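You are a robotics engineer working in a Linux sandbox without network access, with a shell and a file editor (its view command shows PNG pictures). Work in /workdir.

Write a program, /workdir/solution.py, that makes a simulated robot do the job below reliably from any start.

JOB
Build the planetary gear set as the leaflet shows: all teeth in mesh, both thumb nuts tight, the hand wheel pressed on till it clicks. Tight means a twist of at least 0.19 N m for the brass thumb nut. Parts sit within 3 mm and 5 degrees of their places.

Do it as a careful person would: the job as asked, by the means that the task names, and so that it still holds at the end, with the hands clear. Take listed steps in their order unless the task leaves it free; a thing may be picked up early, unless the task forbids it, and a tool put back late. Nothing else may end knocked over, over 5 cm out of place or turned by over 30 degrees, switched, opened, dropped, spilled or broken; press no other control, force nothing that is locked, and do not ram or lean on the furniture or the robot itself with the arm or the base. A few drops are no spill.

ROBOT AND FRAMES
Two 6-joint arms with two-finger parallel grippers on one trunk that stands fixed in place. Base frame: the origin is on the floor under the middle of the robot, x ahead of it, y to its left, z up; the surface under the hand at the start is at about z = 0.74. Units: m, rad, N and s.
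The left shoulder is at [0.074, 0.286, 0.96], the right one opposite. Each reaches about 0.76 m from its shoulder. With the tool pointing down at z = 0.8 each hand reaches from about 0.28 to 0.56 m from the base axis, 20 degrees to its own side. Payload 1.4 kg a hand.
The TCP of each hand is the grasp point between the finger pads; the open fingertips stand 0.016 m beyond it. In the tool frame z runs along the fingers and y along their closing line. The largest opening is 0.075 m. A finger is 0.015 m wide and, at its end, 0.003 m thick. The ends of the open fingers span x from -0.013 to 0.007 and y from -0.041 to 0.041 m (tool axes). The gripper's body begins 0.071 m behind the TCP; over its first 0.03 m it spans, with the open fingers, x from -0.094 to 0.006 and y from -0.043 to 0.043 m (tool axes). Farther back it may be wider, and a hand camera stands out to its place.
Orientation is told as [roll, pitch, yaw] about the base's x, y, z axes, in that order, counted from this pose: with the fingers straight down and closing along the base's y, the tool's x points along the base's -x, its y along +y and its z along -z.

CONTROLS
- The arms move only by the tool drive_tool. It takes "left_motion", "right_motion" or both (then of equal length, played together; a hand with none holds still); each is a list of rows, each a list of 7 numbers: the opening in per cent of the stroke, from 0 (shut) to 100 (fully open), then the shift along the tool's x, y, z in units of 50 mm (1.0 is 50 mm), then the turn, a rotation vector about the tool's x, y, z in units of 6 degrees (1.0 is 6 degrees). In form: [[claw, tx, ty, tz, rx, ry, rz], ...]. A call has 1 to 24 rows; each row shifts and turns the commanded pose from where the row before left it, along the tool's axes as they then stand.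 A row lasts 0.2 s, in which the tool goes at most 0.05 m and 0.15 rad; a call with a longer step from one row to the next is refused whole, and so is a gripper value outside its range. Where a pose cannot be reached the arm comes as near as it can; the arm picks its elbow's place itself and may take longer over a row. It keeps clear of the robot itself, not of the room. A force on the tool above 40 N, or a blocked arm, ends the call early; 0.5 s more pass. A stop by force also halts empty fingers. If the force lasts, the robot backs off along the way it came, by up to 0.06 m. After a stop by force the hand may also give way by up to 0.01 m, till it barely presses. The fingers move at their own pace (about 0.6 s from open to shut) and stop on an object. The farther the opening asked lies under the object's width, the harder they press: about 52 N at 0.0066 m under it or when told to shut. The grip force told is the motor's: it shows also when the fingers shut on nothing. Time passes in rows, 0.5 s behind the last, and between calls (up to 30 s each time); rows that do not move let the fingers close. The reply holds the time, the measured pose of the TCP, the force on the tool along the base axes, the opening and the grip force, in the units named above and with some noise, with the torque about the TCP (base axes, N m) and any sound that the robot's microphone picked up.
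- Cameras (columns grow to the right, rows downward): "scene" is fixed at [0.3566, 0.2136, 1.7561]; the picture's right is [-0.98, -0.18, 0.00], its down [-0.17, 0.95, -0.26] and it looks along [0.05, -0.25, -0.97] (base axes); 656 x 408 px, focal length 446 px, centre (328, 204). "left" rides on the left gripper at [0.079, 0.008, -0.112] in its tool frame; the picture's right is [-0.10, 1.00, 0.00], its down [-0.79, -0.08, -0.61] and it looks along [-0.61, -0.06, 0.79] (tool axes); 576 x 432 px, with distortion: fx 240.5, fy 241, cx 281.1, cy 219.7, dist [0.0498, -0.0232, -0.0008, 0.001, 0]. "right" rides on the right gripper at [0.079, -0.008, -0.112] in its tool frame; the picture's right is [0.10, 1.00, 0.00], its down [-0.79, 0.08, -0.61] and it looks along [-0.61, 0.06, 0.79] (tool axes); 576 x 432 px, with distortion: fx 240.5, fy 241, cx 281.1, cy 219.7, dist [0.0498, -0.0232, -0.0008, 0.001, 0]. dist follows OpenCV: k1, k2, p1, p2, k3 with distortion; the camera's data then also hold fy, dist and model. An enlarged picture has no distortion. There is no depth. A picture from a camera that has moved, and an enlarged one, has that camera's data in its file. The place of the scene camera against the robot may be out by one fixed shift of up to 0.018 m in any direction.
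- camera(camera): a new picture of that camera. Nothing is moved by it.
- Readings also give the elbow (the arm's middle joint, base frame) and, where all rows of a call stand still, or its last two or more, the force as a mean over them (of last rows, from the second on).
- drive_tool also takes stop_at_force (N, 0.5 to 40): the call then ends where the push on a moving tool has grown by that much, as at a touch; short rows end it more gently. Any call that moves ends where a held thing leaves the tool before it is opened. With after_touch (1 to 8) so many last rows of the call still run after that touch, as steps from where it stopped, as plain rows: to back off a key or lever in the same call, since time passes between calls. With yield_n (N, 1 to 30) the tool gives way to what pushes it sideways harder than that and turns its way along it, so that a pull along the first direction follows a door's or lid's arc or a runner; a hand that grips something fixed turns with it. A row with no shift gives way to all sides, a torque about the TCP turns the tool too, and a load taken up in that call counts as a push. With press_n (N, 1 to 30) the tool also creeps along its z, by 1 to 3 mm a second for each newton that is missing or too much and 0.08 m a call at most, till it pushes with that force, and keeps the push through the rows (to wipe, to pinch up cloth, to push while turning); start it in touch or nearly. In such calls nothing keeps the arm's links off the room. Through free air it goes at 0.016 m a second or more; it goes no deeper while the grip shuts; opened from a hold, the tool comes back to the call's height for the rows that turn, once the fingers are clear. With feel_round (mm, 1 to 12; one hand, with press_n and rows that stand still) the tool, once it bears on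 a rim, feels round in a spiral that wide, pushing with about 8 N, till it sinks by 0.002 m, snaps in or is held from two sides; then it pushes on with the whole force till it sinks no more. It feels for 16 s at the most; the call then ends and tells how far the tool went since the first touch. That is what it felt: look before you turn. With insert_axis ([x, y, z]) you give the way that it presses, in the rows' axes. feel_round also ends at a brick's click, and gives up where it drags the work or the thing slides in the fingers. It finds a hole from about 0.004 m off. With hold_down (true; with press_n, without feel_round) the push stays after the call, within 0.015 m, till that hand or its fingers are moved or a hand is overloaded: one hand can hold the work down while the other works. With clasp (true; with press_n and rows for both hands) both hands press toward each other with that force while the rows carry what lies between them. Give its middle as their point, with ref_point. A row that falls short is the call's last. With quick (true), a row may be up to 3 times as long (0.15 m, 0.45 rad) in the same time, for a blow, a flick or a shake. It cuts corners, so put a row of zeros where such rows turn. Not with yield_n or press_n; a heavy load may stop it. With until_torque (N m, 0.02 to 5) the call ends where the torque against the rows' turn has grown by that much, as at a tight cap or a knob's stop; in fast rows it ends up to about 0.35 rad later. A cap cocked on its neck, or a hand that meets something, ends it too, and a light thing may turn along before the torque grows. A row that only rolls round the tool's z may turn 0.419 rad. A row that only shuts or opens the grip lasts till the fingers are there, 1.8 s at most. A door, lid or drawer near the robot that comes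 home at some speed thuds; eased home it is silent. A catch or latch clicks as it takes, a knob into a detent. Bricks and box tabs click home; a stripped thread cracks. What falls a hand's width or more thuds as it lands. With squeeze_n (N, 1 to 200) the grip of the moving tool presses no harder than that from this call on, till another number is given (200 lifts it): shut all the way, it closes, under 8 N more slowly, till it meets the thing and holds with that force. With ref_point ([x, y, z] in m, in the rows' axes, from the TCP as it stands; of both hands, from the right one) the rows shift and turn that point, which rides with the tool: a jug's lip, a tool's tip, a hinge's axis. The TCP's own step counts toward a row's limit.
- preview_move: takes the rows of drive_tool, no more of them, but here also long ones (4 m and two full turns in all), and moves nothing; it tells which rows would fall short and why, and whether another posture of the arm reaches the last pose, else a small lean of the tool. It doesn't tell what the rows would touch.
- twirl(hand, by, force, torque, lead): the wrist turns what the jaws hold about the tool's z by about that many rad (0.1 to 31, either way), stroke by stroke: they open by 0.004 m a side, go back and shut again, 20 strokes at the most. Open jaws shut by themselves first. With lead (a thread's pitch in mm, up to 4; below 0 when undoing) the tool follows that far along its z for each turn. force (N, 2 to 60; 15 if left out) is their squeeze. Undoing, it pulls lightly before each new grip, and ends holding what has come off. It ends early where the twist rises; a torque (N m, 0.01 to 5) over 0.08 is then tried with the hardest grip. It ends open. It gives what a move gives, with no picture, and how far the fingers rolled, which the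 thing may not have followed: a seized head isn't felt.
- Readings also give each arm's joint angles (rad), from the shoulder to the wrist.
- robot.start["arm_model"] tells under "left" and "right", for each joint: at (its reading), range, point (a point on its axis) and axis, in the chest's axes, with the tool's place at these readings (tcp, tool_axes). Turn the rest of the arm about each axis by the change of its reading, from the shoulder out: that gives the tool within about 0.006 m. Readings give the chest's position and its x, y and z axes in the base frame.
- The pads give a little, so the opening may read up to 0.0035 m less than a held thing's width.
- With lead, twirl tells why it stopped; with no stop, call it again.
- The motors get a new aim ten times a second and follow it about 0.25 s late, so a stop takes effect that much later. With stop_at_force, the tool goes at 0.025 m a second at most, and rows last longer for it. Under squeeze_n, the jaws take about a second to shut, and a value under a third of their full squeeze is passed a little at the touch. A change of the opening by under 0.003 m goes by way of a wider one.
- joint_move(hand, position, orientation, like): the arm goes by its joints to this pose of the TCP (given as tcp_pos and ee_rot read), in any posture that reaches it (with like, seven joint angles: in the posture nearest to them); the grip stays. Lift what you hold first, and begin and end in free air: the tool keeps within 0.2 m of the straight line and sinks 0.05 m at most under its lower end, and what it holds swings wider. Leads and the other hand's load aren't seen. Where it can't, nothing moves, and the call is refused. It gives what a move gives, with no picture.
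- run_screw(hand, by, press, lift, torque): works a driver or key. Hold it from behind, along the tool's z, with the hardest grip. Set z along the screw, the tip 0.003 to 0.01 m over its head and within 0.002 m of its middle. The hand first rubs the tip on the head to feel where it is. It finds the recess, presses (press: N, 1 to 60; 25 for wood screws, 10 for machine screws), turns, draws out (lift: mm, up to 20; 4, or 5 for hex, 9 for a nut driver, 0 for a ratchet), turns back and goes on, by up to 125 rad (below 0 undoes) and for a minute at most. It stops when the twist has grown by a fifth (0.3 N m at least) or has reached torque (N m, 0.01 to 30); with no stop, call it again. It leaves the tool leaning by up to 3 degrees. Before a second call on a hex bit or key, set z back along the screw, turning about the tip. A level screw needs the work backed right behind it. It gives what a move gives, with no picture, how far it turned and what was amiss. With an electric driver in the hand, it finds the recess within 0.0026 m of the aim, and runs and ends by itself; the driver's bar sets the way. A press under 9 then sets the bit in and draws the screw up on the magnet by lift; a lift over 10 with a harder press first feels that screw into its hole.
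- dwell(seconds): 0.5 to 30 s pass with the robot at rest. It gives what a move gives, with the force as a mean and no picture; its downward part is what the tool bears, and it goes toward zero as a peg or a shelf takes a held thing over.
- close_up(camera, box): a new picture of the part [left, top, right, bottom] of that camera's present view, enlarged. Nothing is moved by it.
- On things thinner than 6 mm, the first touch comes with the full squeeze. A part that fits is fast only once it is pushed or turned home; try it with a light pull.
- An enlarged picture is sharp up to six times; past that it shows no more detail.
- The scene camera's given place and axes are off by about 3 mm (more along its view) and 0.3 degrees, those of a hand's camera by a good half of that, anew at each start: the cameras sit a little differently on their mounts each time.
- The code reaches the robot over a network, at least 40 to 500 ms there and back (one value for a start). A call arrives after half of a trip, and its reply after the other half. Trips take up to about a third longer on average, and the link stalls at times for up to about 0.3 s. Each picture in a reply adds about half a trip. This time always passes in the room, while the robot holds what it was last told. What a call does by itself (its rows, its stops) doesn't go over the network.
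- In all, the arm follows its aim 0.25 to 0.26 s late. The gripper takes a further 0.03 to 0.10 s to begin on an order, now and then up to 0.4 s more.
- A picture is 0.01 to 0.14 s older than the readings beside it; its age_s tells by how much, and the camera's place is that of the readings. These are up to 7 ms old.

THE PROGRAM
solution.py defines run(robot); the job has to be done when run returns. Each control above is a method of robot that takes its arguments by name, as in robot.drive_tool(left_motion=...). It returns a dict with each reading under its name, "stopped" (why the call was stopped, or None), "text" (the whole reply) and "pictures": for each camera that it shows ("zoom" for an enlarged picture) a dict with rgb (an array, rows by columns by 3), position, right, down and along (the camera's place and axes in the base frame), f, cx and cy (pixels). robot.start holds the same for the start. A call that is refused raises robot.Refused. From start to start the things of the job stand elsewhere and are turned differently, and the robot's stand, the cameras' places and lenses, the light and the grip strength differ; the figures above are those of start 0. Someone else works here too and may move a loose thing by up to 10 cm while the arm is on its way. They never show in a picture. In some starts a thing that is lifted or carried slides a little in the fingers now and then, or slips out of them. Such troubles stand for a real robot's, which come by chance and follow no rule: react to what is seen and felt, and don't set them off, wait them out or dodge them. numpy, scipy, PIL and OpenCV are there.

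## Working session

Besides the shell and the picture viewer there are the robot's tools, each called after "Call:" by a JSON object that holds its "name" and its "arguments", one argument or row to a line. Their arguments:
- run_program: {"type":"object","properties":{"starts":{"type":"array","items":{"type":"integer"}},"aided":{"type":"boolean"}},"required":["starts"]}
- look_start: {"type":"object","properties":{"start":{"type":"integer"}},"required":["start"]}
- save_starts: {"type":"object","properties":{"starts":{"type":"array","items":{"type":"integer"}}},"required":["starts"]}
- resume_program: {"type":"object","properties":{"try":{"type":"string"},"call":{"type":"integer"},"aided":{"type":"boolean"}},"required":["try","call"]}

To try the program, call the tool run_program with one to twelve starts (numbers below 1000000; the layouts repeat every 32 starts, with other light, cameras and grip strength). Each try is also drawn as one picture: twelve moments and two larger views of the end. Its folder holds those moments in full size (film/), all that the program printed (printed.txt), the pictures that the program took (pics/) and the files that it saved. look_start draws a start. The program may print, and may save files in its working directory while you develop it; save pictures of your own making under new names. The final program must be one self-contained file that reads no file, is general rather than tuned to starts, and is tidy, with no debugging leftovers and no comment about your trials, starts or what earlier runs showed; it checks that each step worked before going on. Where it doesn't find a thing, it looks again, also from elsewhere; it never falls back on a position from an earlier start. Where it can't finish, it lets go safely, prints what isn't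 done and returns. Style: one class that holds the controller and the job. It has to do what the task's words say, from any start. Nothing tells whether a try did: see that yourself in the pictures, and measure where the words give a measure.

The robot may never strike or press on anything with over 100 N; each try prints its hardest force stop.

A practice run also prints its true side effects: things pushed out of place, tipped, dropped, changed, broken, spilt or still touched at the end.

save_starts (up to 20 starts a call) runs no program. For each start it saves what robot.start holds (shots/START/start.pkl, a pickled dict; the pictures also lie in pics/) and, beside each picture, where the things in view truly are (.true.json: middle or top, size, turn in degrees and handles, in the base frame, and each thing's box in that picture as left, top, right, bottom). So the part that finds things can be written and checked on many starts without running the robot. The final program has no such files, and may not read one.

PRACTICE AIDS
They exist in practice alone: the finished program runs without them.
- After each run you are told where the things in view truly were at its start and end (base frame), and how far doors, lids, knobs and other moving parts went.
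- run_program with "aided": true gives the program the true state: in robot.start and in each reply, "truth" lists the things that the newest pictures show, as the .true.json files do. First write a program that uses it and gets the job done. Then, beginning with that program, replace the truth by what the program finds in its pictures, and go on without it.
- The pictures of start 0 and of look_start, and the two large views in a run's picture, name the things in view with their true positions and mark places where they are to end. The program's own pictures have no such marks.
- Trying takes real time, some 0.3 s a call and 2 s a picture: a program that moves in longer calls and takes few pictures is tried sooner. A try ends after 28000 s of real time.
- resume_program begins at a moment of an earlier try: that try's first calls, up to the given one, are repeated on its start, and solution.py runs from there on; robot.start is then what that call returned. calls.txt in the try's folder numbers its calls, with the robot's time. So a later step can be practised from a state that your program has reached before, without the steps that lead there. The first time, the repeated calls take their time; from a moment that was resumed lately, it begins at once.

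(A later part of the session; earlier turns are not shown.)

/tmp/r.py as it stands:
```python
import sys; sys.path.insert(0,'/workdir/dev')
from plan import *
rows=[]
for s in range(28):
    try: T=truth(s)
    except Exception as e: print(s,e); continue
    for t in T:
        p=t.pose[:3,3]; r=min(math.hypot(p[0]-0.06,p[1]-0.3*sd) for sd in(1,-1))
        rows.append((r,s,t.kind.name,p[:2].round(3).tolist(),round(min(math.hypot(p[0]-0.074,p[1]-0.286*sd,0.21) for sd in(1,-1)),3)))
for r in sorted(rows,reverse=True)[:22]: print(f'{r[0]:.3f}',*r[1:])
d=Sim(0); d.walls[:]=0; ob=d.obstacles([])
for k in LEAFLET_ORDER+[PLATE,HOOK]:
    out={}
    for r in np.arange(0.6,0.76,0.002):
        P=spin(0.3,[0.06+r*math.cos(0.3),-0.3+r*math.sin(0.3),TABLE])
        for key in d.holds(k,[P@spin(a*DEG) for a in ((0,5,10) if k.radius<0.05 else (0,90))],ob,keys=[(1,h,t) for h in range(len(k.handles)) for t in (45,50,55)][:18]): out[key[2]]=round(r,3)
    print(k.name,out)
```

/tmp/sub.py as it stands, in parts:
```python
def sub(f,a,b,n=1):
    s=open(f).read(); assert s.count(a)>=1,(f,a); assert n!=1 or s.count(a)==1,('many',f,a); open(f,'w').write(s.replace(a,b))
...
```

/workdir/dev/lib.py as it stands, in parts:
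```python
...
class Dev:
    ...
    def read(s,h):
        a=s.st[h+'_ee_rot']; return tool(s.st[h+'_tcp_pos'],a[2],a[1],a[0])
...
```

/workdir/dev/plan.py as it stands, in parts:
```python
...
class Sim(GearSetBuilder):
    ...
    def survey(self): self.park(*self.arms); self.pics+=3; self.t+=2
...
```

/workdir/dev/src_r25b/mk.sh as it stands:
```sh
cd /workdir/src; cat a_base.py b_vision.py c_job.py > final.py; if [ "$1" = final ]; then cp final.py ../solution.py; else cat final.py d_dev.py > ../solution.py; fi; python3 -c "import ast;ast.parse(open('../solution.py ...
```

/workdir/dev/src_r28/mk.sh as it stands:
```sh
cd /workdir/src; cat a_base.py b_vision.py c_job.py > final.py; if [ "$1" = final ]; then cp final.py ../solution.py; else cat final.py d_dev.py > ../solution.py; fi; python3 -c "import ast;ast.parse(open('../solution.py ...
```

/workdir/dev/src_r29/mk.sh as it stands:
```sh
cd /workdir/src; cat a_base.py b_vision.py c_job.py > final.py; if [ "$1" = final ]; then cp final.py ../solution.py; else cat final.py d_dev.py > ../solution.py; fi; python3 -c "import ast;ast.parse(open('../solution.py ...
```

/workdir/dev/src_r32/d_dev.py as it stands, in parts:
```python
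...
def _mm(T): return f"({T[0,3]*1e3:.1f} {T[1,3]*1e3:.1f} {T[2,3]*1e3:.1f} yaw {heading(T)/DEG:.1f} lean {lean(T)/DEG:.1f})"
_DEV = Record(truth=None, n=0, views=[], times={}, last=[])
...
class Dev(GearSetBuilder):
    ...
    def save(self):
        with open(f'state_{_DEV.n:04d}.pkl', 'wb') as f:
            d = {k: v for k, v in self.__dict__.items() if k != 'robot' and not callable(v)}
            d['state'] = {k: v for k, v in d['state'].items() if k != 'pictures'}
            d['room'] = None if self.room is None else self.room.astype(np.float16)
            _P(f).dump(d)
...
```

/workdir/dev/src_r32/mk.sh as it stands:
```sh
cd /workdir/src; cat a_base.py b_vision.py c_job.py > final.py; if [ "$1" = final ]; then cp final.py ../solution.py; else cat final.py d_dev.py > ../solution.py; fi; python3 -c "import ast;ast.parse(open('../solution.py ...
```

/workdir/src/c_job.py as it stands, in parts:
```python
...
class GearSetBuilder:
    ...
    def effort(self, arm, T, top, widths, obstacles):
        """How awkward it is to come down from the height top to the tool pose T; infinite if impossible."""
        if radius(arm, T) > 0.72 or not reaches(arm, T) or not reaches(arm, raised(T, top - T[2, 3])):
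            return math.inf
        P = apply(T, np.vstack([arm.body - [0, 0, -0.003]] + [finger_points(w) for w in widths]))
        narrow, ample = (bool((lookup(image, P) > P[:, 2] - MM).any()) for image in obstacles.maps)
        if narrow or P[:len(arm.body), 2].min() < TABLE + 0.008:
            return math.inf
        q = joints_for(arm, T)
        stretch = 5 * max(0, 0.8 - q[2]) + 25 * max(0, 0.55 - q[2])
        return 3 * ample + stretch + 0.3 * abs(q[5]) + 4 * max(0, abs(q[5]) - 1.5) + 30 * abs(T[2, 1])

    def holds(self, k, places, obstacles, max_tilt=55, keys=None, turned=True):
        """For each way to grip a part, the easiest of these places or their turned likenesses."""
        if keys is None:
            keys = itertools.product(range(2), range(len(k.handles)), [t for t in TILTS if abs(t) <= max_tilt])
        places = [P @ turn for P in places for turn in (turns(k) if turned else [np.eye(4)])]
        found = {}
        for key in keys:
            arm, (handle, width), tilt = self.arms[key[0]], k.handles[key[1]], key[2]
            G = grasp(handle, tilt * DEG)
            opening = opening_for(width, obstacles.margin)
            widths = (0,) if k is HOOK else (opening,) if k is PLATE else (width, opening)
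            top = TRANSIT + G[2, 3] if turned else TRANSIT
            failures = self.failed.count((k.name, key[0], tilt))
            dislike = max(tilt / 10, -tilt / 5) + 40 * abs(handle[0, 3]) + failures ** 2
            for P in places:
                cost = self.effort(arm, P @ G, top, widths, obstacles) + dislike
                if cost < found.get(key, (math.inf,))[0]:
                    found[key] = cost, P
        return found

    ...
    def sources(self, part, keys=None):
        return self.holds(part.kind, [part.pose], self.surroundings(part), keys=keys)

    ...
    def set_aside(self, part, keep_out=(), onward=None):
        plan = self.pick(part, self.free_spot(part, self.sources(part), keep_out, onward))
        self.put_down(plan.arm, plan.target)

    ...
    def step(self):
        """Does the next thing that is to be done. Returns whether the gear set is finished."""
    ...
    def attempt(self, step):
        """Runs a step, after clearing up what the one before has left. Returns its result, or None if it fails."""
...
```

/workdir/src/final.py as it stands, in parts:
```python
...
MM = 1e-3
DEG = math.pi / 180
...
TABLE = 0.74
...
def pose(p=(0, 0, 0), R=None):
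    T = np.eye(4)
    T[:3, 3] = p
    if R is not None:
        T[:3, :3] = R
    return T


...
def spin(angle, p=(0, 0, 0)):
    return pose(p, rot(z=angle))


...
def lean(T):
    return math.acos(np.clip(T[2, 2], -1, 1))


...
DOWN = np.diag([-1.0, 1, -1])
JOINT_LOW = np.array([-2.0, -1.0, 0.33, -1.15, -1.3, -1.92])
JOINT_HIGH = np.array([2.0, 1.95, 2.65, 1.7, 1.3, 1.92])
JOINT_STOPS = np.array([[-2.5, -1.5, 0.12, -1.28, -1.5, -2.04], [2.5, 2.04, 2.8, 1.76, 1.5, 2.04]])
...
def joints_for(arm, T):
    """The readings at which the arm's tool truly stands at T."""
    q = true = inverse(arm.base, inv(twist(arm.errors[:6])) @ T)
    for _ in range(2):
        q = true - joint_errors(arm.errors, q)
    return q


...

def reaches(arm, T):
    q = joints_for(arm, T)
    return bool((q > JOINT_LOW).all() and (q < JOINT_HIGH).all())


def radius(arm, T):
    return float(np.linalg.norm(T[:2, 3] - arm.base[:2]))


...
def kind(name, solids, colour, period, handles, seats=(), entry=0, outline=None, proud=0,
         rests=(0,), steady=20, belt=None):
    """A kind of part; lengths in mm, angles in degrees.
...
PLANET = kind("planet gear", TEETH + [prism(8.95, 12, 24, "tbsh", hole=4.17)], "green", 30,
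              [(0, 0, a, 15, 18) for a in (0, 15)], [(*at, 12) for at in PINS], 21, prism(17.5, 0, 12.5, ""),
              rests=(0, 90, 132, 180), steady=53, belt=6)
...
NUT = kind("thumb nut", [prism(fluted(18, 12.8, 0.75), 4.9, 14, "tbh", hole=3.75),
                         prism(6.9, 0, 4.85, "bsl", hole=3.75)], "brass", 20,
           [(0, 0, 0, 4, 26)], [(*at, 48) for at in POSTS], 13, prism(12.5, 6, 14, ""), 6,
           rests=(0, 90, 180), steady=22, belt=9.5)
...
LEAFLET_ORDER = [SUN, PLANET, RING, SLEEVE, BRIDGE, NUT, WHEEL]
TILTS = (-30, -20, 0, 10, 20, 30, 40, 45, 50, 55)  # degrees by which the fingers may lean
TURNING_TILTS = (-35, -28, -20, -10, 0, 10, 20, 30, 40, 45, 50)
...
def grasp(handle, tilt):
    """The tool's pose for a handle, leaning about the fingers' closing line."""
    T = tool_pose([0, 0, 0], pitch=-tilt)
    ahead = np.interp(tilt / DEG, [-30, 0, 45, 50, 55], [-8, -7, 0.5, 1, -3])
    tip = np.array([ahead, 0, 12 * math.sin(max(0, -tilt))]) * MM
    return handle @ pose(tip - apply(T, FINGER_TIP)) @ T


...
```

```bash
cd /workdir; grep -E "^TILT|LOOK|STATE|!!" runs/035_start20/log.txt | cut -c1-260; echo; grep -E "calibrate_arm|drag|plate 0|lower|sits|pick" runs/035_start18/log.txt | tail -32 | cut -c1-190
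```

```text
STATE 69
TILT 50 aim 12 tip 8.4 cam 36.0 cube 18.7 tilt 49.9 F [-3.5, -0.7, 0.4] M [0.0, -0.06, -0.02]
TILT 50 aim 10 tip 9.7 cam 36.6 cube 19.4 tilt 50.1 F [1.1, 0.0, 0.5] M [0.02, 0.02, 0.0]
TILT 50 aim 8 tip 7.1 cam 34.2 cube 16.9 tilt 50.1 F [-0.2, -0.3, 0.3] M [-0.01, 0.04, 0.0]
TILT 50 aim 6 tip 5.9 cam 33.0 cube 15.7 tilt 50.1 F [-1.1, -0.5, 0.7] M [-0.02, -0.01, 0.0]
TILT 50 aim 4 tip 5.5 cam 32.2 cube 14.9 tilt 50.2 F [-1.2, -0.1, 0.5] M [0.0, 0.04, -0.02]
TILT 50 aim 2 tip 1.4 cam 29.0 cube 11.7 tilt 49.9 F [-0.1, 0.4, 0.1] M [0.01, 0.01, -0.01]
TILT 50 aim 0 tip 1.9 cam 28.8 cube 11.6 tilt 50.1 F [-0.2, 0.3, -0.1] M [0.01, 0.03, 0.03]
TILT 50 aim -2 tip 0.1 cam 26.8 cube 9.6 tilt 50.2 F [3.2, 1.0, -0.4] M [-0.04, 0.06, 0.02]
TILT 50 aim -4 tip -0.6 cam 25.7 cube 8.5 tilt 50.4 F [0.5, 0.1, 0.5] M [0.02, 0.07, 0.03]
TILT 50 aim -6 tip -1.4 cam 24.8 cube 7.6 tilt 50.4 F [-2.2, -0.7, 1.9] M [0.06, 0.02, -0.01]
TILT 50 aim -8 tip -1.7 cam 24.6 cube 7.4 tilt 50.4 F [-3.0, -1.7, 2.6] M [0.01, 0.01, 0.0]
TILT 50 aim -10 tip -1.6 cam 24.3 cube 7.1 tilt 50.5 F [-3.7, -1.7, 2.6] M [0.04, 0.03, 0.04]
TILT 50 aim -12 tip -2.0 cam 22.9 cube 5.7 tilt 50.9 F [-4.9, -1.5, 3.3] M [0.02, 0.05, 0.06]
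TILT 50 aim -14 tip -2.0 cam 23.0 cube 5.8 tilt 50.9 F [-3.1, -1.8, 3.0] M [0.03, 0.05, 0.05]
TILT 55 aim 12 tip 6.8 cam 22.4 cube 4.3 tilt 54.6 F [2.6, -0.2, -0.4] M [-0.01, 0.04, 0.0]
TILT 55 aim 10 tip 6.4 cam 22.0 cube 3.9 tilt 54.6 F [-0.4, -0.2, 0.4] M [0.03, 0.02, -0.03]
TILT 55 aim 8 tip 5.4 cam 20.6 cube 2.5 tilt 54.7 F [0.3, 0.9, -0.4] M [-0.04, 0.01, 0.0]
TILT 55 aim 6 tip 4.5 cam 19.7 cube 1.6 tilt 54.7 F [-0.4, -0.1, 0.5] M [0.0, 0.02, 0.02]
TILT 55 aim 4 tip 2.9 cam 18.1 cube -0.0 tilt 54.7 F [-0.5, 0.2, 1.1] M [-0.02, 0.0, -0.02]
TILT 55 aim 2 tip 0.2 cam 15.5 cube -2.7 tilt 54.7 F [-1.7, 0.2, -0.3] M [-0.01, 0.01, 0.01]
TILT 55 aim 0 tip -0.3 cam 14.7 cube -3.5 tilt 54.9 F [-1.9, -0.8, 0.5] M [0.01, 0.05, 0.01]
TILT 55 aim -2 tip -1.8 cam 12.9 cube -5.4 tilt 55.0 F [-2.5, 0.0, 0.2] M [0.0, 0.0, -0.01]
TILT 55 aim -4 tip -1.8 cam 12.4 cube -5.9 tilt 55.1 F [-1.1, 0.2, -0.2] M [0.02, 0.0, 0.01]
TILT 55 aim -6 tip -2.0 cam 11.7 cube -6.8 tilt 55.4 F [-2.3, -0.1, 2.7] M [-0.06, 0.28, -0.05]
TILT 55 aim -8 tip -2.1 cam 11.7 cube -6.7 tilt 55.3 F [-3.3, 0.0, 1.7] M [-0.05, 0.14, -0.03]
TILT 55 aim -10 tip -2.3 cam 11.5 cube -6.9 tilt 55.3 F [-3.4, 0.4, 3.4] M [-0.13, 0.48, -0.02]
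TILT 55 aim -12 tip -2.0 cam 11.8 cube -6.6 tilt 55.3 F [-0.2, -0.2, 4.4] M [-0.18, 0.67, 0.03]
TILT 55 aim -14 tip -2.3 cam 11.5 cube -6.9 tilt 55.3 F [-2.9, -1.9, 5.1] M [-0.16, 0.71, -0.06]
TILT 60 aim 27 tip 25.7 cam 27.7 cube 7.2 tilt 60.0 F [-0.1, -0.5, -0.3] M [0.04, -0.01, -0.01]
TILT 60 aim 25 tip 25.6 cam 27.6 cube 7.1 tilt 60.0 F [-1.2, 0.1, -0.7] M [0.04, -0.01, -0.01]
TILT 60 aim 23 tip 25.5 cam 27.1 cube 6.6 tilt 60.1 F [-0.3, 0.1, 0.1] M [-0.04, 0.03, 0.02]
TILT 60 aim 21 tip 20.4 cam 22.9 cube 2.6 tilt 59.7 F [-0.6, 0.1, -0.9] M [0.0, -0.02, 0.01]
TILT 60 aim 19 tip 18.1 cam 20.4 cube -0.1 tilt 59.8 F [-0.1, -0.6, -0.1] M [0.01, 0.03, 0.0]
TILT 60 aim 17 tip 16.1 cam 18.6 cube -1.8 tilt 59.7 F [-1.3, -0.4, 0.2] M [0.03, 0.03, 0.01]
TILT 60 aim 15 tip 15.3 cam 17.3 cube -3.2 tilt 60.0 F [-0.7, -0.7, 0.5] M [-0.02, 0.02, -0.02]
TILT 60 aim 13 tip 14.2 cam 16.2 cube -4.3 tilt 60.0 F [-1.2, -1.1, 0.6] M [0.02, 0.01, 0.0]
TILT 60 aim 11 tip 11.7 cam 13.7 cube -6.8 tilt 60.0 F [-1.9, -0.5, 2.4] M [-0.07, 0.28, -0.02]
TILT 60 aim 9 tip 11.7 cam 13.7 cube -6.8 tilt 60.0 F [-2.6, -0.5, 1.0] M [-0.03, 0.16, 0.0]
TILT 60 aim 7 tip 11.6 cam 13.6 cube -6.9 tilt 60.0 F [-1.7, -0.1, 1.8] M [-0.09, 0.35, 0.0]
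TILT 60 aim 5 tip 11.7 cam 13.4 cube -7.1 tilt 60.1 F [-2.9, -0.2, 2.9] M [-0.11, 0.41, -0.06]
TILT 60 aim 3 tip 11.7 cam 13.4 cube -7.1 tilt 60.1 F [-2.5, -0.1, 4.4] M [-0.14, 0.56, -0.01]
TILT 60 aim 1 tip 11.6 cam 13.3 cube -7.2 tilt 60.1 F [-2.4, -0.5, 4.7] M [-0.2, 0.86, 0.01]
TILT 66 aim 44 tip 43.3 cam 29.0 cube 6.0 tilt 66.3 F [0.4, -0.3, 0.4] M [0.01, -0.01, 0.03]
TILT 66 aim 42 tip 43.2 cam 28.9 cube 5.9 tilt 66.3 F [-0.1, -0.1, 0.9] M [-0.02, 0.02, -0.01]
TILT 66 aim 40 tip 41.5 cam 27.3 cube 4.3 tilt 66.3 F [-0.7, 0.0, 1.0] M [0.0, -0.02, -0.01]
TILT 66 aim 38 tip 40.8 cam 26.6 cube 3.6 tilt 66.3 F [-0.9, 0.3, 0.2] M [-0.02, 0.03, 0.01]
TILT 66 aim 36 tip 37.2 cam 23.6 cube 0.6 tilt 66.1 F [-3.4, -1.2, 1.1] M [0.01, 0.02, 0.03]
TILT 66 aim 34 tip 38.3 cam 23.9 cube 0.9 tilt 66.3 F [-0.4, 0.6, -0.5] M [-0.04, 0.01, 0.01]
TILT 66 aim 32 tip 35.7 cam 21.3 cube -1.7 tilt 66.3 F [0.0, 0.0, -0.2] M [-0.02, 0.01, 0.02]
TILT 66 aim 30 tip 30.9 cam 16.9 cube -6.0 tilt 66.2 F [-0.6, 0.2, 1.1] M [0.04, 0.02, 0.0]
TILT 66 aim 28 tip 29.8 cam 15.8 cube -7.1 tilt 66.2 F [-1.4, -0.1, 1.8] M [-0.08, 0.31, -0.05]
TILT 66 aim 26 tip 30.1 cam 15.9 cube -7.1 tilt 66.3 F [-1.3, 0.2, 0.8] M [-0.01, 0.15, -0.06]
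TILT 66 aim 24 tip 30.6 cam 16.0 cube -7.1 tilt 66.5 F [-2.1, -1.1, 2.7] M [-0.11, 0.43, 0.02]
TILT 66 aim 22 tip 29.8 cam 15.4 cube -7.6 tilt 66.3 F [-5.4, -1.8, 4.4] M [-0.12, 0.54, -0.01]
TILT 66 aim 20 tip 30.3 cam 15.5 cube -7.5 tilt 66.5 F [-1.9, -0.3, 3.5] M [-0.13, 0.58, -0.04]
TILT 66 aim 18 tip 30.2 cam 15.4 cube -7.6 tilt 66.5 F [-4.4, -0.5, 4.9] M [-0.18, 0.75, -0.06]
LOOK [(0.81, '(532.2 65.3 740.0 yaw 105.0 lean 0.0)'), (0.61, '(853.6 -122.4 740.0 yaw 3.0 lean 0.0)'), (0.53, '(845.0 204.4 740.0 yaw 93.0 lean 0.0)')] [('thumb nut', 0.75, '(615.5 -88.2'), ('thumb nut', 0.65, '(705.1 -40.1'), ('hand wheel', 0.67, '(674.3 -17
LOOK [(0.83, '(533.8 68.3 740.0 yaw 105.0 lean 0.0)'), (0.49, '(849.8 -95.7 740.0 yaw 0.0 lean 0.0)')] [('thumb nut', 0.83, '(703.1 -35.7'), ('thumb nut', 0.7, '(407.8 345.7'), ('spacer sleeve', 0.93, '(449.0 257.8'), ('spacer sleeve', 0.9, '(511.1 213.6')]
LOOK [(0.85, '(535.2 65.3 740.0 yaw 105.0 lean 0.0)'), (0.66, '(850.8 176.8 740.0 yaw 87.0 lean 0.0)')] [('thumb nut', 0.73, '(409.4 338.4'), ('thumb nut', 0.65, '(766.3 -131.'), ('thumb nut', 0.47, '(422.7 391.3'), ('hand wheel', 0.75, '(674.3 -172.')]
LOOK [(0.58, '(850.7 177.1 740.0 yaw 96.0 lean 0.0)')] [('thumb nut', 0.87, '(615.8 -90.6'), ('thumb nut', 0.82, '(705.1 -42.9'), ('thumb nut', 0.45, '(761.9 -117.'), ('hand wheel', 0.71, '(674.3 -174.')]

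   [61] plate 0.91/829 d [ 1.  -0.2 -0.9] r [0.1 0.  0. ] at (678.3 -62.8 739.1 yaw 88.7 lean 0.1) TRUE [4.6 1.8 0.9] tilt 0
   [63] plate 0.90/532 d [1.  0.9 0.2] r [-0.3  0.2 -0. ] at (678.4 -61.7 740.2 yaw 88.6 lean 0.4) TRUE [ 4.8  0.5 -0.2] tilt 0
   [65] plate 0.91/631 d [ 0.7  0.6 -0.3] r [ 0.2 -0.2  0.1] at (678.1 -62.0 739.7 yaw 88.7 lean 0.2) TRUE [4.9 1.  0.3] tilt 0
   [67] plate 0.94/867 d [-0.9  0.3  0.1] r [0.1 0.1 0.1] at (676.5 -62.3 740.1 yaw 88.7 lean 0.1) TRUE [ 6.5  1.2 -0.1] tilt 0
[38-67] calibrate_arm right base [-5.2  0.7 -1. ] [ 0.  -0.1 -0. ] q [ 0.6 -0.6  0.5 -0.8 -2.4 -3.6] sag [ 1.3 -0.2  0.6] cam [-1.4 -1.1 -0.4] [-0.  -0.2 -0.1] cpu 8.8
   [70] plate 0.83/746 d [ 0. -0. -0.] r [ 0.3 -0.1  0. ] at (677.3 -62.6 740.0 yaw 88.6 lean 0.3) TRUE [5.5 1.6 0. ] tilt 0
[73-86] pick spacer sleeve left tilt 20 cost 4.0 w 14.6 cpu 0.6
[99-114] pick bridge right tilt 0 cost 0.5 w 32.6 cpu 1.0
   [130] plate 0.94/694 d [-0.1  0.1 -0.2] r [ 0.  -0.2 -0. ] at (677.2 -62.5 739.8 yaw 88.6 lean 0.2) TRUE [5.7 1.6 0.2] tilt 0
   [133] plate 0.89/742 d [ 0.4 -1.3  0.1] r [-0.2 -0.3 -0.1] at (677.7 -63.8 740.1 yaw 88.5 lean 0.3) TRUE [ 5.4  2.9 -0.1] tilt 0
   [145] plate 0.94/730 d [ 0.4 -0.6  0.2] r [-0.  -0.2 -0.9] at (577.1 -33.8 740.2 yaw 87.6 lean 0.2) TRUE [ 6.   0.9 -0.2] tilt 0
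[127-145] drag plate [-103.5   37.2    0. ] (577.1 -33.8 740.0 yaw 87.6 lean 0.0) cpu 2.5
   [153] plate 0.94/742 d [0.4 0.1 0.4] r [ 0.1 -0.  -0.1] at (577.5 -33.7 740.4 yaw 87.5 lean 0.2) TRUE [ 5.4  0.8 -0.4] tilt 0
   [156] plate 0.92/708 d [-0.3 -0.   0.3] r [ 0.1 -0.1  0.1] at (577.2 -33.8 740.3 yaw 87.7 lean 0.2) TRUE [ 5.7  0.8 -0.3] tilt 0
   [168] plate 0.90/703 d [ 0.8 -0.   1.2] r [ 0.1 -0.1 -0.3] at (476.0 4.5 741.2 yaw 87.4 lean 0.2) TRUE [ 5.9 -0.4 -1.2] tilt 0
[150-168] drag plate [-101.9   41.4    0. ] (476.0 4.5 740.0 yaw 87.4 lean 0.0) cpu 2.7
   [176] plate 0.88/572 d [-0.1 -2.5  0.4] r [ 0.2  0.1 -0. ] at (475.9 2.0 740.4 yaw 87.3 lean 0.2) TRUE [ 6.   2.  -0.4] tilt 0
   [179] plate 0.91/575 d [-0.9 -0.9 -0.2] r [ 0.1  0.1 -0.1] at (475.0 1.2 739.8 yaw 87.3 lean 0.2) TRUE [6.9 2.8 0.2] tilt 0
   [192] plate 0.86/549 d [1.3 0.9 1.1] r [ 0.1  0.1 -7.7] at (422.1 -1.9 741.1 yaw 79.5 lean 0.1) TRUE [ 6.8  1.9 -1.1] tilt 0
[173-192] drag plate [-56.   -4.5   0. ] (422.1 -1.9 740.0 yaw 79.5 lean 0.0) cpu 3.6
[197-211] pick sun gear left tilt 0 cost 0.3 w 13.6 cpu 1.1
   [214] plate 0.88/523 d [0.4 0.8 1. ] r [ 0.2 -0.1 -0.1] at (422.5 -1.1 741.0 yaw 79.4 lean 0.2) TRUE [ 6.4  1.2 -1. ] tilt 0
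   [217] plate 0.88/490 d [0.5 0.3 0.6] r [0.2 0.  0.1] at (423.0 -0.8 740.6 yaw 79.6 lean 0.2) TRUE [ 5.9  0.8 -0.6] tilt 0
[217-222] lower True err [-1.1  0.2  0.3] 0.3 lead [-2.8  1.6 -1.8] F [0.1, -0.2, 0.7] cpu 0.0
   [226] plate 0.89/606 d [ 0.1 -0.1  1.1] r [ 0.2  0.1 -0. ] at (423.1 -0.9 741.1 yaw 79.5 lean 0.2) TRUE [ 5.8  0.9 -1.1] tilt 0
[225-227] sits sun gear True ['0.98/369', '0.98/369', '0.96/369', '0.93/369', '0.51/356'] cpu 0.9
[232-243] pick planet gear right tilt 0 cost 3.1 w 16.8 cpu 0.9
   [246] plate 0.88/517 d [-0.8  0.   2. ] r [ 0.3  0.3 -0.1] at (422.3 -0.9 742.0 yaw 79.5 lean 0.4) TRUE [ 6.5  0.8 -2. ] tilt 0
   [249] plate 0.86/547 d [-0.2  0.9  1.9] r [0.2 0.2 0.1] at (422.2 0.0 741.9 yaw 79.6 lean 0.3) TRUE [ 6.7 -0.1 -1.9] tilt 0
[249-255] lower True err [0.3 0.2 0.2] 0.5 lead [-1.9  1.1 -7.1] F [0.0, 0.1, 2.2] cpu 0.0
   [259] plate 0.84/554 d [ 0.2 -0.4  2. ] r [ 0.2  0.1 -0.1] at (422.4 -0.4 742.0 yaw 79.5 lean 0.2) TRUE [ 6.5  0.4 -2. ] tilt 0
[258-260] sits planet gear True ['0.92/337', '0.93/337', '0.91/336', '0.91/336', '0.41/328'] cpu 1.1
```

```bash
cd /workdir; cat > /tmp/e.py <<'EOF'
exec(open('dev/sub.py').read())
sub(A,'''JOINT_LOW = np.array([-2.0, -1.0, 0.33, -1.15, -1.3, -1.92])
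''','''JOINT_LOW = np.array([-2.0, -1.0, 0.2, -1.15, -1.3, -1.92])
''')
sub(A,'''def reaches(arm, T):
    q = joints_for(arm, T)
    return bool((q > JOINT_LOW).all() and (q < JOINT_HIGH).all())
''','''def reaches(arm, T):
    """Whether the arm reaches a pose. The elbow keeps some bend in reserve, unless the hand leans out to the full."""
    q = joints_for(arm, T)
    return bool((q > JOINT_LOW).all() and (q < JOINT_HIGH).all() and (q[2] > 0.33 or lean(T) < 125 * DEG))
''')
sub(A,'''TILTS = (-30, -20, 0, 10, 20, 30, 40, 45, 50, 55)''','''TILTS = (-30, -20, 0, 10, 20, 30, 40, 45, 50, 53, 56)''')
sub(A,'''    ahead = np.interp(tilt / DEG, [-30, 0, 45, 50, 55], [-8, -7, 0.5, 1, -3])
    tip = np.array([ahead, 0, 12 * math.sin(max(0, -tilt))]) * MM
''','''    ahead = np.interp(tilt / DEG, [-30, 0, 45, 50, 56], [-8, -7, 0.5, 1, 0])
    higher = 12 * math.sin(max(0, -tilt)) + np.interp(tilt / DEG, [52, 56], [0, 3.5])
    tip = np.array([ahead, 0, higher]) * MM
''')
sub(C,'''        if narrow or P[:len(arm.body), 2].min() < TABLE + 0.008:
            return math.inf
''','''        crowding = TABLE + 0.008 - P[:len(arm.body), 2].min()
        if narrow or crowding > 0.0095:
            return math.inf
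''')
sub(C,'''        stretch = 5 * max(0, 0.8 - q[2]) + 25 * max(0, 0.55 - q[2])
''','''        stretch = 5 * max(0, 0.8 - q[2]) + 25 * max(0, 0.55 - q[2]) + max(0, crowding) / MM
''')
sub(C,'max_tilt=55','max_tilt=60')
EOF
python3 /tmp/e.py; sed -i 's/for t in (45,50,55)\]\[:18\]/for t in (50,53,56)][:18]/; s/^for r in sorted(rows.*//' /tmp/r.py; cat >> /tmp/r.py <<'EOF'
for r in np.arange(0.66,0.72,0.005):
    P=spin(0.3,[0.06+r*math.cos(0.3),-0.3+r*math.sin(0.3),TABLE])
    print(f'{r:.3f}',{k.name[:5]:{key[2]:round(float(c[0]),1) for key,c in d.holds(k,[P],ob,keys=[(1,0,t) for t in (45,50,53,56)]).items()} for k in (NUT,PLANET)})
EOF
python3 /tmp/r.py; python3 dev/plan.py 20 10 | cut -c1-500
cat > src/cfg.py <<'EOF'
STATE=None
def main(d):
    d.step(); d.survey(); d.save(); print('STATE',_DEV.n)
    for i in range(3):
        p=max(d.loose,key=lambda p:min(radius(a,p.pose) for a in d.arms))
        if min(radius(a,p.pose) for a in d.arms)<0.66: break
        print('FAR',p.kind.name,_mm(p.pose),{k:round(float(c[0]),1) for k,c in d.sources(p).items()})
        d.attempt(lambda: d.set_aside(p)); d.attempt(d.survey); d.save(); print('STATE',_DEV.n)
EOF
sh src/mk.sh
```

```text
sun gear {50: np.float64(0.684), 53: np.float64(0.696), 56: np.float64(0.712)}
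planet gear {50: np.float64(0.686), 53: np.float64(0.698), 56: np.float64(0.714)}
ring gear {50: np.float64(0.698), 53: np.float64(0.71), 56: np.float64(0.726)}
spacer sleeve {50: np.float64(0.686), 53: np.float64(0.698), 56: np.float64(0.714)}
bridge {50: np.float64(0.712), 53: np.float64(0.724)}
thumb nut {50: np.float64(0.686), 53: np.float64(0.698), 56: np.float64(0.714)}
hand wheel {50: np.float64(0.686), 53: np.float64(0.698), 56: np.float64(0.714)}
plate {50: np.float64(0.71), 53: np.float64(0.722), 56: np.float64(0.738)}
bridge {50: np.float64(0.686), 53: np.float64(0.698)}
0.660 {'thumb': {45: 5.6, 50: 5.1, 53: 8.3, 56: 14.9}, 'plane': {45: 5.6, 50: 5.1, 53: 5.3, 56: 5.6}}
0.665 {'thumb': {45: 7.3, 50: 5.4, 53: 8.3, 56: 14.9}, 'plane': {45: 7.4, 50: 5.4, 53: 5.3, 56: 5.6}}
0.670 {'thumb': {50: 5.6, 53: 8.3, 56: 14.9}, 'plane': {50: 5.6, 53: 5.4, 56: 5.6}}
0.675 {'thumb': {50: 6.0, 53: 8.6, 56: 14.9}, 'plane': {50: 5.9, 53: 5.6, 56: 5.6}}
0.680 {'thumb': {50: 6.5, 53: 8.9, 56: 14.9}, 'plane': {50: 6.5, 53: 5.9, 56: 5.6}}
0.685 {'thumb': {50: 8.9, 53: 9.2, 56: 15.2}, 'plane': {50: 8.8, 53: 6.2, 56: 5.9}}
0.690 {'thumb': {53: 9.5, 56: 15.5}, 'plane': {53: 6.5, 56: 6.2}}
0.695 {'thumb': {53: 11.8, 56: 15.8}, 'plane': {53: 8.7, 56: 6.5}}
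0.700 {'thumb': {56: 16.1}, 'plane': {56: 6.8}}
0.705 {'thumb': {56: 18.3}, 'plane': {56: 8.8}}
0.710 {'thumb': {56: 21.1}, 'plane': {56: 11.5}}
0.715 {'thumb': {56: 24.6}, 'plane': {}}
20 ok t=1118 pics=225 cpu=26 (390.0 20.0 740.0 yaw -73.0 lean 0.0) (planet:l0/0) (bridge:l0/0) DRAGplate[-103.  -38.]:l0 DRAGplate[-40. -14.]:l0 sun:l0/0 planet:l0/3 planet:r0/3 planet:r0/3 planet:r0/5 ring:l0/0 spacer:l0/3 spacer:l10/6 bridge:l0/0 thumb:r30/7 tighten:(0, 0)/3.1 (thumb:r56/31) thumb:r0/0 tighten:(1, 0)/3.1 (hand:r40/8) hand:r0/0
10 ok t=1127 pics=225 cpu=17 (370.0 20.0 740.0 yaw -90.0 lean 0.0) (planet:l0/0) (bridge:l0/1) DRAGplate[-110.   -4.]:l0 DRAGplate[-50.  -1.]:l0 sun:l0/0 planet:l0/3 planet:r0/3 planet:r0/3 (planet:r53/11) planet:r0/3 ring:l0/0 spacer:l0/3 spacer:l0/4 bridge:l0/1 thumb:r0/0 tighten:(1, 0)/3.1 thumb:r0/3 tighten:(0, 0)/3.1 (hand:r50/13) hand:r0/0
```

Call:
{"name": "run_program", "arguments": {
  "starts": [20,52,84,116,148,42],
  "aided": true
}}

```text
start 20: the program ran to its end; ended at 187 s after 99 calls; force stops 0; side effects: none; picture: runs/036_start20/film.png
truly, at the start (base frame, m): gear plate middle [0.533, 0.072, 0.77], turned -73.0 degrees; sun gear middle [0.412, 0.35, 0.764], turned 151.0 degrees; planet gear middle [0.395, -0.132, 0.752], turned -46.0 degrees; planet gear middle [0.568, -0.223, 0.752], turned -100.0 degrees; planet gear middle [0.333, 0.13, 0.752], turned -10.0 degrees; planet gear middle [0.459, -0.203, 0.752], turned -68.0 degrees; ring gear middle [0.575, 0.351, 0.751], turned 131.0 degrees; spacer sleeve middle [0.451, 0.262, 0.754], turned -103.0 degrees; spacer sleeve middle [0.513, 0.219, 0.754], turned 103.0 degrees; gear bridge middle [0.397, 0.017, 0.744], turned -91.0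 degrees; brass thumb nut middle [0.708, -0.033, 0.747], turned -129.0 degrees; brass thumb nut middle [0.618, -0.081, 0.747], turned 70.0 degrees; hand wheel middle [0.674, -0.167, 0.748], turned 112.0 degrees
truly, at the end (base frame, m): gear plate middle [0.533, 0.072, 0.77], turned -73.0 degrees; sun gear middle [0.412, 0.35, 0.764], turned 151.0 degrees; planet gear middle [0.395, -0.132, 0.752], turned -46.0 degrees; planet gear middle [0.568, -0.223, 0.752], turned -100.0 degrees; planet gear middle [0.333, 0.13, 0.752], turned -10.0 degrees; planet gear middle [0.459, -0.203, 0.752], turned -68.0 degrees; ring gear middle [0.575, 0.351, 0.751], turned 131.0 degrees; spacer sleeve middle [0.451, 0.262, 0.754], turned -103.0 degrees; spacer sleeve middle [0.513, 0.219, 0.754], turned 103.0 degrees; gear bridge middle [0.397, 0.017, 0.744], turned -91.0 degrees; brass thumb nut middle [0.465, -0.093, 0.747], turned -111.0 degrees; brass thumb nut middle [0.618, -0.081, 0.747], turned 70.0 degrees; hand wheel middle [0.674, -0.167, 0.748], turned 112.0 degrees
fitted 0 troubles 0 MB 202 TIMES {'drive_tool': [51.0, 110.0, 186.0], 'close_up': [46.0, 49.0, 0.0], 'camera': [2.0, 3.0, 0.0]} cpu 31 wall 196 03:08:08

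start 52: the program ran to its end; ended at 223 s after 101 calls; force stops 0; side effects: none; picture: runs/036_start52/film.png
truly, at the start (base frame, m): gear plate middle [0.533, 0.072, 0.77], turned -73.0 degrees; sun gear middle [0.412, 0.35, 0.764], turned 151.0 degrees; planet gear middle [0.395, -0.132, 0.752], turned -46.0 degrees; planet gear middle [0.568, -0.223, 0.752], turned -100.0 degrees; planet gear middle [0.333, 0.13, 0.752], turned -10.0 degrees; planet gear middle [0.459, -0.203, 0.752], turned -68.0 degrees; ring gear middle [0.575, 0.351, 0.751], turned 131.0 degrees; spacer sleeve middle [0.451, 0.262, 0.754], turned -103.0 degrees; spacer sleeve middle [0.513, 0.219, 0.754], turned 103.0 degrees; gear bridge middle [0.397, 0.017, 0.744], turned -91.0 degrees; brass thumb nut middle [0.708, -0.033, 0.747], turned -129.0 degrees; brass thumb nut middle [0.618, -0.081, 0.747], turned 70.0 degrees; hand wheel middle [0.674, -0.167, 0.748], turned 112.0 degrees
truly, at the end (base frame, m): gear plate middle [0.533, 0.072, 0.77], turned -73.0 degrees; sun gear middle [0.412, 0.35, 0.764], turned 151.0 degrees; planet gear middle [0.395, -0.132, 0.752], turned -46.0 degrees; planet gear middle [0.568, -0.223, 0.752], turned -100.0 degrees; planet gear middle [0.333, 0.13, 0.752], turned -10.0 degrees; planet gear middle [0.459, -0.203, 0.752], turned -68.0 degrees; ring gear middle [0.575, 0.351, 0.751], turned 131.0 degrees; spacer sleeve middle [0.451, 0.262, 0.754], turned -103.0 degrees; spacer sleeve middle [0.513, 0.219, 0.754], turned 103.0 degrees; gear bridge middle [0.397, 0.017, 0.744], turned -91.0 degrees; brass thumb nut middle [0.463, -0.094, 0.747], turned -118.0 degrees; brass thumb nut middle [0.618, -0.081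, 0.747], turned 70.0 degrees; hand wheel middle [0.674, -0.167, 0.748], turned 112.0 degrees
fitted 0 troubles 0 MB 203 TIMES {'drive_tool': [53.0, 125.0, 221.0], 'close_up': [46.0, 59.0, 0.0], 'camera': [2.0, 3.0, 0.0]} cpu 31 wall 219 03:08:06

start 84: the program ran to its end; ended at 181 s after 99 calls; force stops 0; side effects: none; picture: runs/036_start84/film.png
truly, at the start (base frame, m): gear plate middle [0.533, 0.072, 0.77], turned -73.0 degrees; sun gear middle [0.412, 0.35, 0.764], turned 151.0 degrees; planet gear middle [0.395, -0.132, 0.752], turned -46.0 degrees; planet gear middle [0.568, -0.223, 0.752], turned -100.0 degrees; planet gear middle [0.333, 0.13, 0.752], turned -10.0 degrees; planet gear middle [0.459, -0.203, 0.752], turned -68.0 degrees; ring gear middle [0.575, 0.351, 0.751], turned 131.0 degrees; spacer sleeve middle [0.451, 0.262, 0.754], turned -103.0 degrees; spacer sleeve middle [0.513, 0.219, 0.754], turned 103.0 degrees; gear bridge middle [0.397, 0.017, 0.744], turned -91.0 degrees; brass thumb nut middle [0.708, -0.033, 0.747], turned -129.0 degrees; brass thumb nut middle [0.618, -0.081, 0.747], turned 70.0 degrees; hand wheel middle [0.674, -0.167, 0.748], turned 112.0 degrees
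truly, at the end (base frame, m): gear plate middle [0.533, 0.072, 0.77], turned -73.0 degrees; sun gear middle [0.412, 0.35, 0.764], turned 151.0 degrees; planet gear middle [0.395, -0.132, 0.752], turned -46.0 degrees; planet gear middle [0.568, -0.223, 0.752], turned -100.0 degrees; planet gear middle [0.333, 0.13, 0.752], turned -10.0 degrees; planet gear middle [0.459, -0.203, 0.752], turned -68.0 degrees; ring gear middle [0.575, 0.351, 0.751], turned 131.0 degrees; spacer sleeve middle [0.451, 0.262, 0.754], turned -103.0 degrees; spacer sleeve middle [0.513, 0.219, 0.754], turned 103.0 degrees; gear bridge middle [0.397, 0.017, 0.744], turned -91.0 degrees; brass thumb nut middle [0.419, 0.202, 0.747], turned -82.0 degrees; brass thumb nut middle [0.618, -0.081, 0.747], turned 70.0 degrees; hand wheel middle [0.674, -0.167, 0.748], turned 112.0 degrees
fitted 0 troubles 0 MB 200 TIMES {'drive_tool': [51.0, 104.0, 181.0], 'close_up': [46.0, 46.0, 0.0], 'camera': [2.0, 3.0, 0.0]} cpu 30 wall 186 03:08:33

start 116: the program ran to its end; ended at 204 s after 101 calls; force stops 0; side effects: none; picture: runs/036_start116/film.png
truly, at the start (base frame, m): gear plate middle [0.533, 0.072, 0.77], turned -73.0 degrees; sun gear middle [0.412, 0.35, 0.764], turned 151.0 degrees; planet gear middle [0.395, -0.132, 0.752], turned -46.0 degrees; planet gear middle [0.568, -0.223, 0.752], turned -100.0 degrees; planet gear middle [0.333, 0.13, 0.752], turned -10.0 degrees; planet gear middle [0.459, -0.203, 0.752], turned -68.0 degrees; ring gear middle [0.575, 0.351, 0.751], turned 131.0 degrees; spacer sleeve middle [0.451, 0.262, 0.754], turned -103.0 degrees; spacer sleeve middle [0.513, 0.219, 0.754], turned 103.0 degrees; gear bridge middle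 [0.397, 0.017, 0.744], turned -91.0 degrees; brass thumb nut middle [0.708, -0.033, 0.747], turned -129.0 degrees; brass thumb nut middle [0.618, -0.081, 0.747], turned 70.0 degrees; hand wheel middle [0.674, -0.167, 0.748], turned 112.0 degrees
truly, at the end (base frame, m): gear plate middle [0.533, 0.072, 0.77], turned -73.0 degrees; sun gear middle [0.412, 0.35, 0.764], turned 151.0 degrees; planet gear middle [0.395, -0.132, 0.752], turned -46.0 degrees; planet gear middle [0.568, -0.223, 0.752], turned -100.0 degrees; planet gear middle [0.333, 0.13, 0.752], turned -10.0 degrees; planet gear middle [0.459, -0.203, 0.752], turned -68.0 degrees; ring gear middle [0.575, 0.351, 0.751], turned 131.0 degrees; spacer sleeve middle [0.451, 0.262, 0.754], turned -103.0 degrees; spacer sleeve middle [0.513, 0.219, 0.754], turned 103.0 degrees; gear bridge middle [0.397, 0.017, 0.744], turned -91.0 degrees; brass thumb nut middle [0.413, 0.201, 0.747], turned -82.0 degrees; brass thumb nut middle [0.618, -0.081, 0.747], turned 70.0 degrees; hand wheel middle [0.674, -0.167, 0.748], turned 112.0 degrees
fitted 0 troubles 0 MB 202 TIMES {'drive_tool': [53.0, 113.0, 202.0], 'close_up': [46.0, 52.0, 0.0], 'camera': [2.0, 3.0, 0.0]} cpu 28 wall 198 03:08:31

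start 148: the program ran to its end; ended at 221 s after 101 calls; force stops 0; side effects: none; picture: runs/036_start148/film.png
truly, at the start (base frame, m): gear plate middle [0.533, 0.072, 0.77], turned -73.0 degrees; sun gear middle [0.412, 0.35, 0.764], turned 151.0 degrees; planet gear middle [0.395, -0.132, 0.752], turned -46.0 degrees; planet gear middle [0.568, -0.223, 0.752], turned -100.0 degrees; planet gear middle [0.333, 0.13, 0.752], turned -10.0 degrees; planet gear middle [0.459, -0.203, 0.752], turned -68.0 degrees; ring gear middle [0.575, 0.351, 0.751], turned 131.0 degrees; spacer sleeve middle [0.451, 0.262, 0.754], turned -103.0 degrees; spacer sleeve middle [0.513, 0.219, 0.754], turned 103.0 degrees; gear bridge middle [0.397, 0.017, 0.744], turned -91.0 degrees; brass thumb nut middle [0.708, -0.033, 0.747], turned -129.0 degrees; brass thumb nut middle [0.618, -0.081, 0.747], turned 70.0 degrees; hand wheel middle [0.674, -0.167, 0.748], turned 112.0 degrees
truly, at the end (base frame, m): gear plate middle [0.533, 0.072, 0.77], turned -73.0 degrees; sun gear middle [0.412, 0.35, 0.764], turned 151.0 degrees; planet gear middle [0.395, -0.132, 0.752], turned -46.0 degrees; planet gear middle [0.568, -0.223, 0.752], turned -100.0 degrees; planet gear middle [0.333, 0.13, 0.752], turned -10.0 degrees; planet gear middle [0.459, -0.203, 0.752], turned -68.0 degrees; ring gear middle [0.575, 0.351, 0.751], turned 131.0 degrees; spacer sleeve middle [0.451, 0.262, 0.754], turned -103.0 degrees; spacer sleeve middle [0.513, 0.219, 0.754], turned 103.0 degrees; gear bridge middle [0.397, 0.017, 0.744], turned -91.0 degrees; brass thumb nut middle [0.405, 0.2, 0.747], turned -84.0 degrees; brass thumb nut middle [0.618, -0.081, 0.747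], turned 70.0 degrees; hand wheel middle [0.674, -0.167, 0.748], turned 112.0 degrees
fitted 0 troubles 0 MB 199 TIMES {'drive_tool': [53.0, 121.0, 219.0], 'close_up': [46.0, 55.0, 0.0], 'camera': [2.0, 3.0, 0.0]} cpu 32 wall 213 03:08:07

start 42: the program ran to its end; ended at 224 s after 125 calls; force stops 0; side effects: none; picture: runs/036_start42/film.png
truly, at the start (base frame, m): gear plate middle [0.53, 0.025, 0.77], turned -90.0 degrees; sun gear middle [0.435, 0.397, 0.764], turned 68.0 degrees; planet gear middle [0.422, -0.129, 0.752], turned 7.0 degrees; planet gear middle [0.488, -0.222, 0.752], turned -92.0 degrees; planet gear middle [0.412, -0.035, 0.752], turned 87.0 degrees; planet gear middle [0.712, -0.121, 0.752], turned 166.0 degrees; ring gear middle [0.578, 0.244, 0.751], turned 143.0 degrees; spacer sleeve middle [0.415, 0.153, 0.754], turned -21.0 degrees; spacer sleeve middle [0.416, 0.253, 0.754], turned 102.0 degrees; gear bridge middle [0.342, 0.016, 0.744], turned -99.0 degrees; brass thumb nut middle [0.555, -0.213, 0.747], turned -25.0 degrees; brass thumb nut middle [0.402, -0.196, 0.747], turned 106.0 degrees; hand wheel middle [0.68, -0.021, 0.748], turned 165.0 degrees
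truly, at the end (base frame, m): gear plate middle [0.53, 0.025, 0.77], turned -90.0 degrees; sun gear middle [0.435, 0.397, 0.764], turned 68.0 degrees; planet gear middle [0.422, -0.129, 0.752], turned 7.0 degrees; planet gear middle [0.488, -0.222, 0.752], turned -92.0 degrees; planet gear middle [0.412, -0.035, 0.752], turned 87.0 degrees; planet gear middle [0.484, -0.157, 0.752], turned -179.0 degrees; ring gear middle [0.578, 0.244, 0.751], turned 143.0 degrees; spacer sleeve middle [0.415, 0.153, 0.754], turned -21.0 degrees; spacer sleeve middle [0.416, 0.253, 0.754], turned 102.0 degrees; gear bridge middle [0.342, 0.016, 0.744], turned -99.0 degrees; brass thumb nut middle [0.555, -0.213, 0.747], turned -25.0 degrees; brass thumb nut middle [0.402, -0.196, 0.747], turned 106.0 degrees; hand wheel middle [0.477, 0.179, 0.748], turned 177.0 degrees
fitted 0 troubles 0 MB 203 TIMES {'drive_tool': [70.0, 141.0, 223.0], 'close_up': [53.0, 56.0, 0.0], 'camera': [2.0, 2.0, 0.0]} cpu 32 wall 234 03:08:08
```

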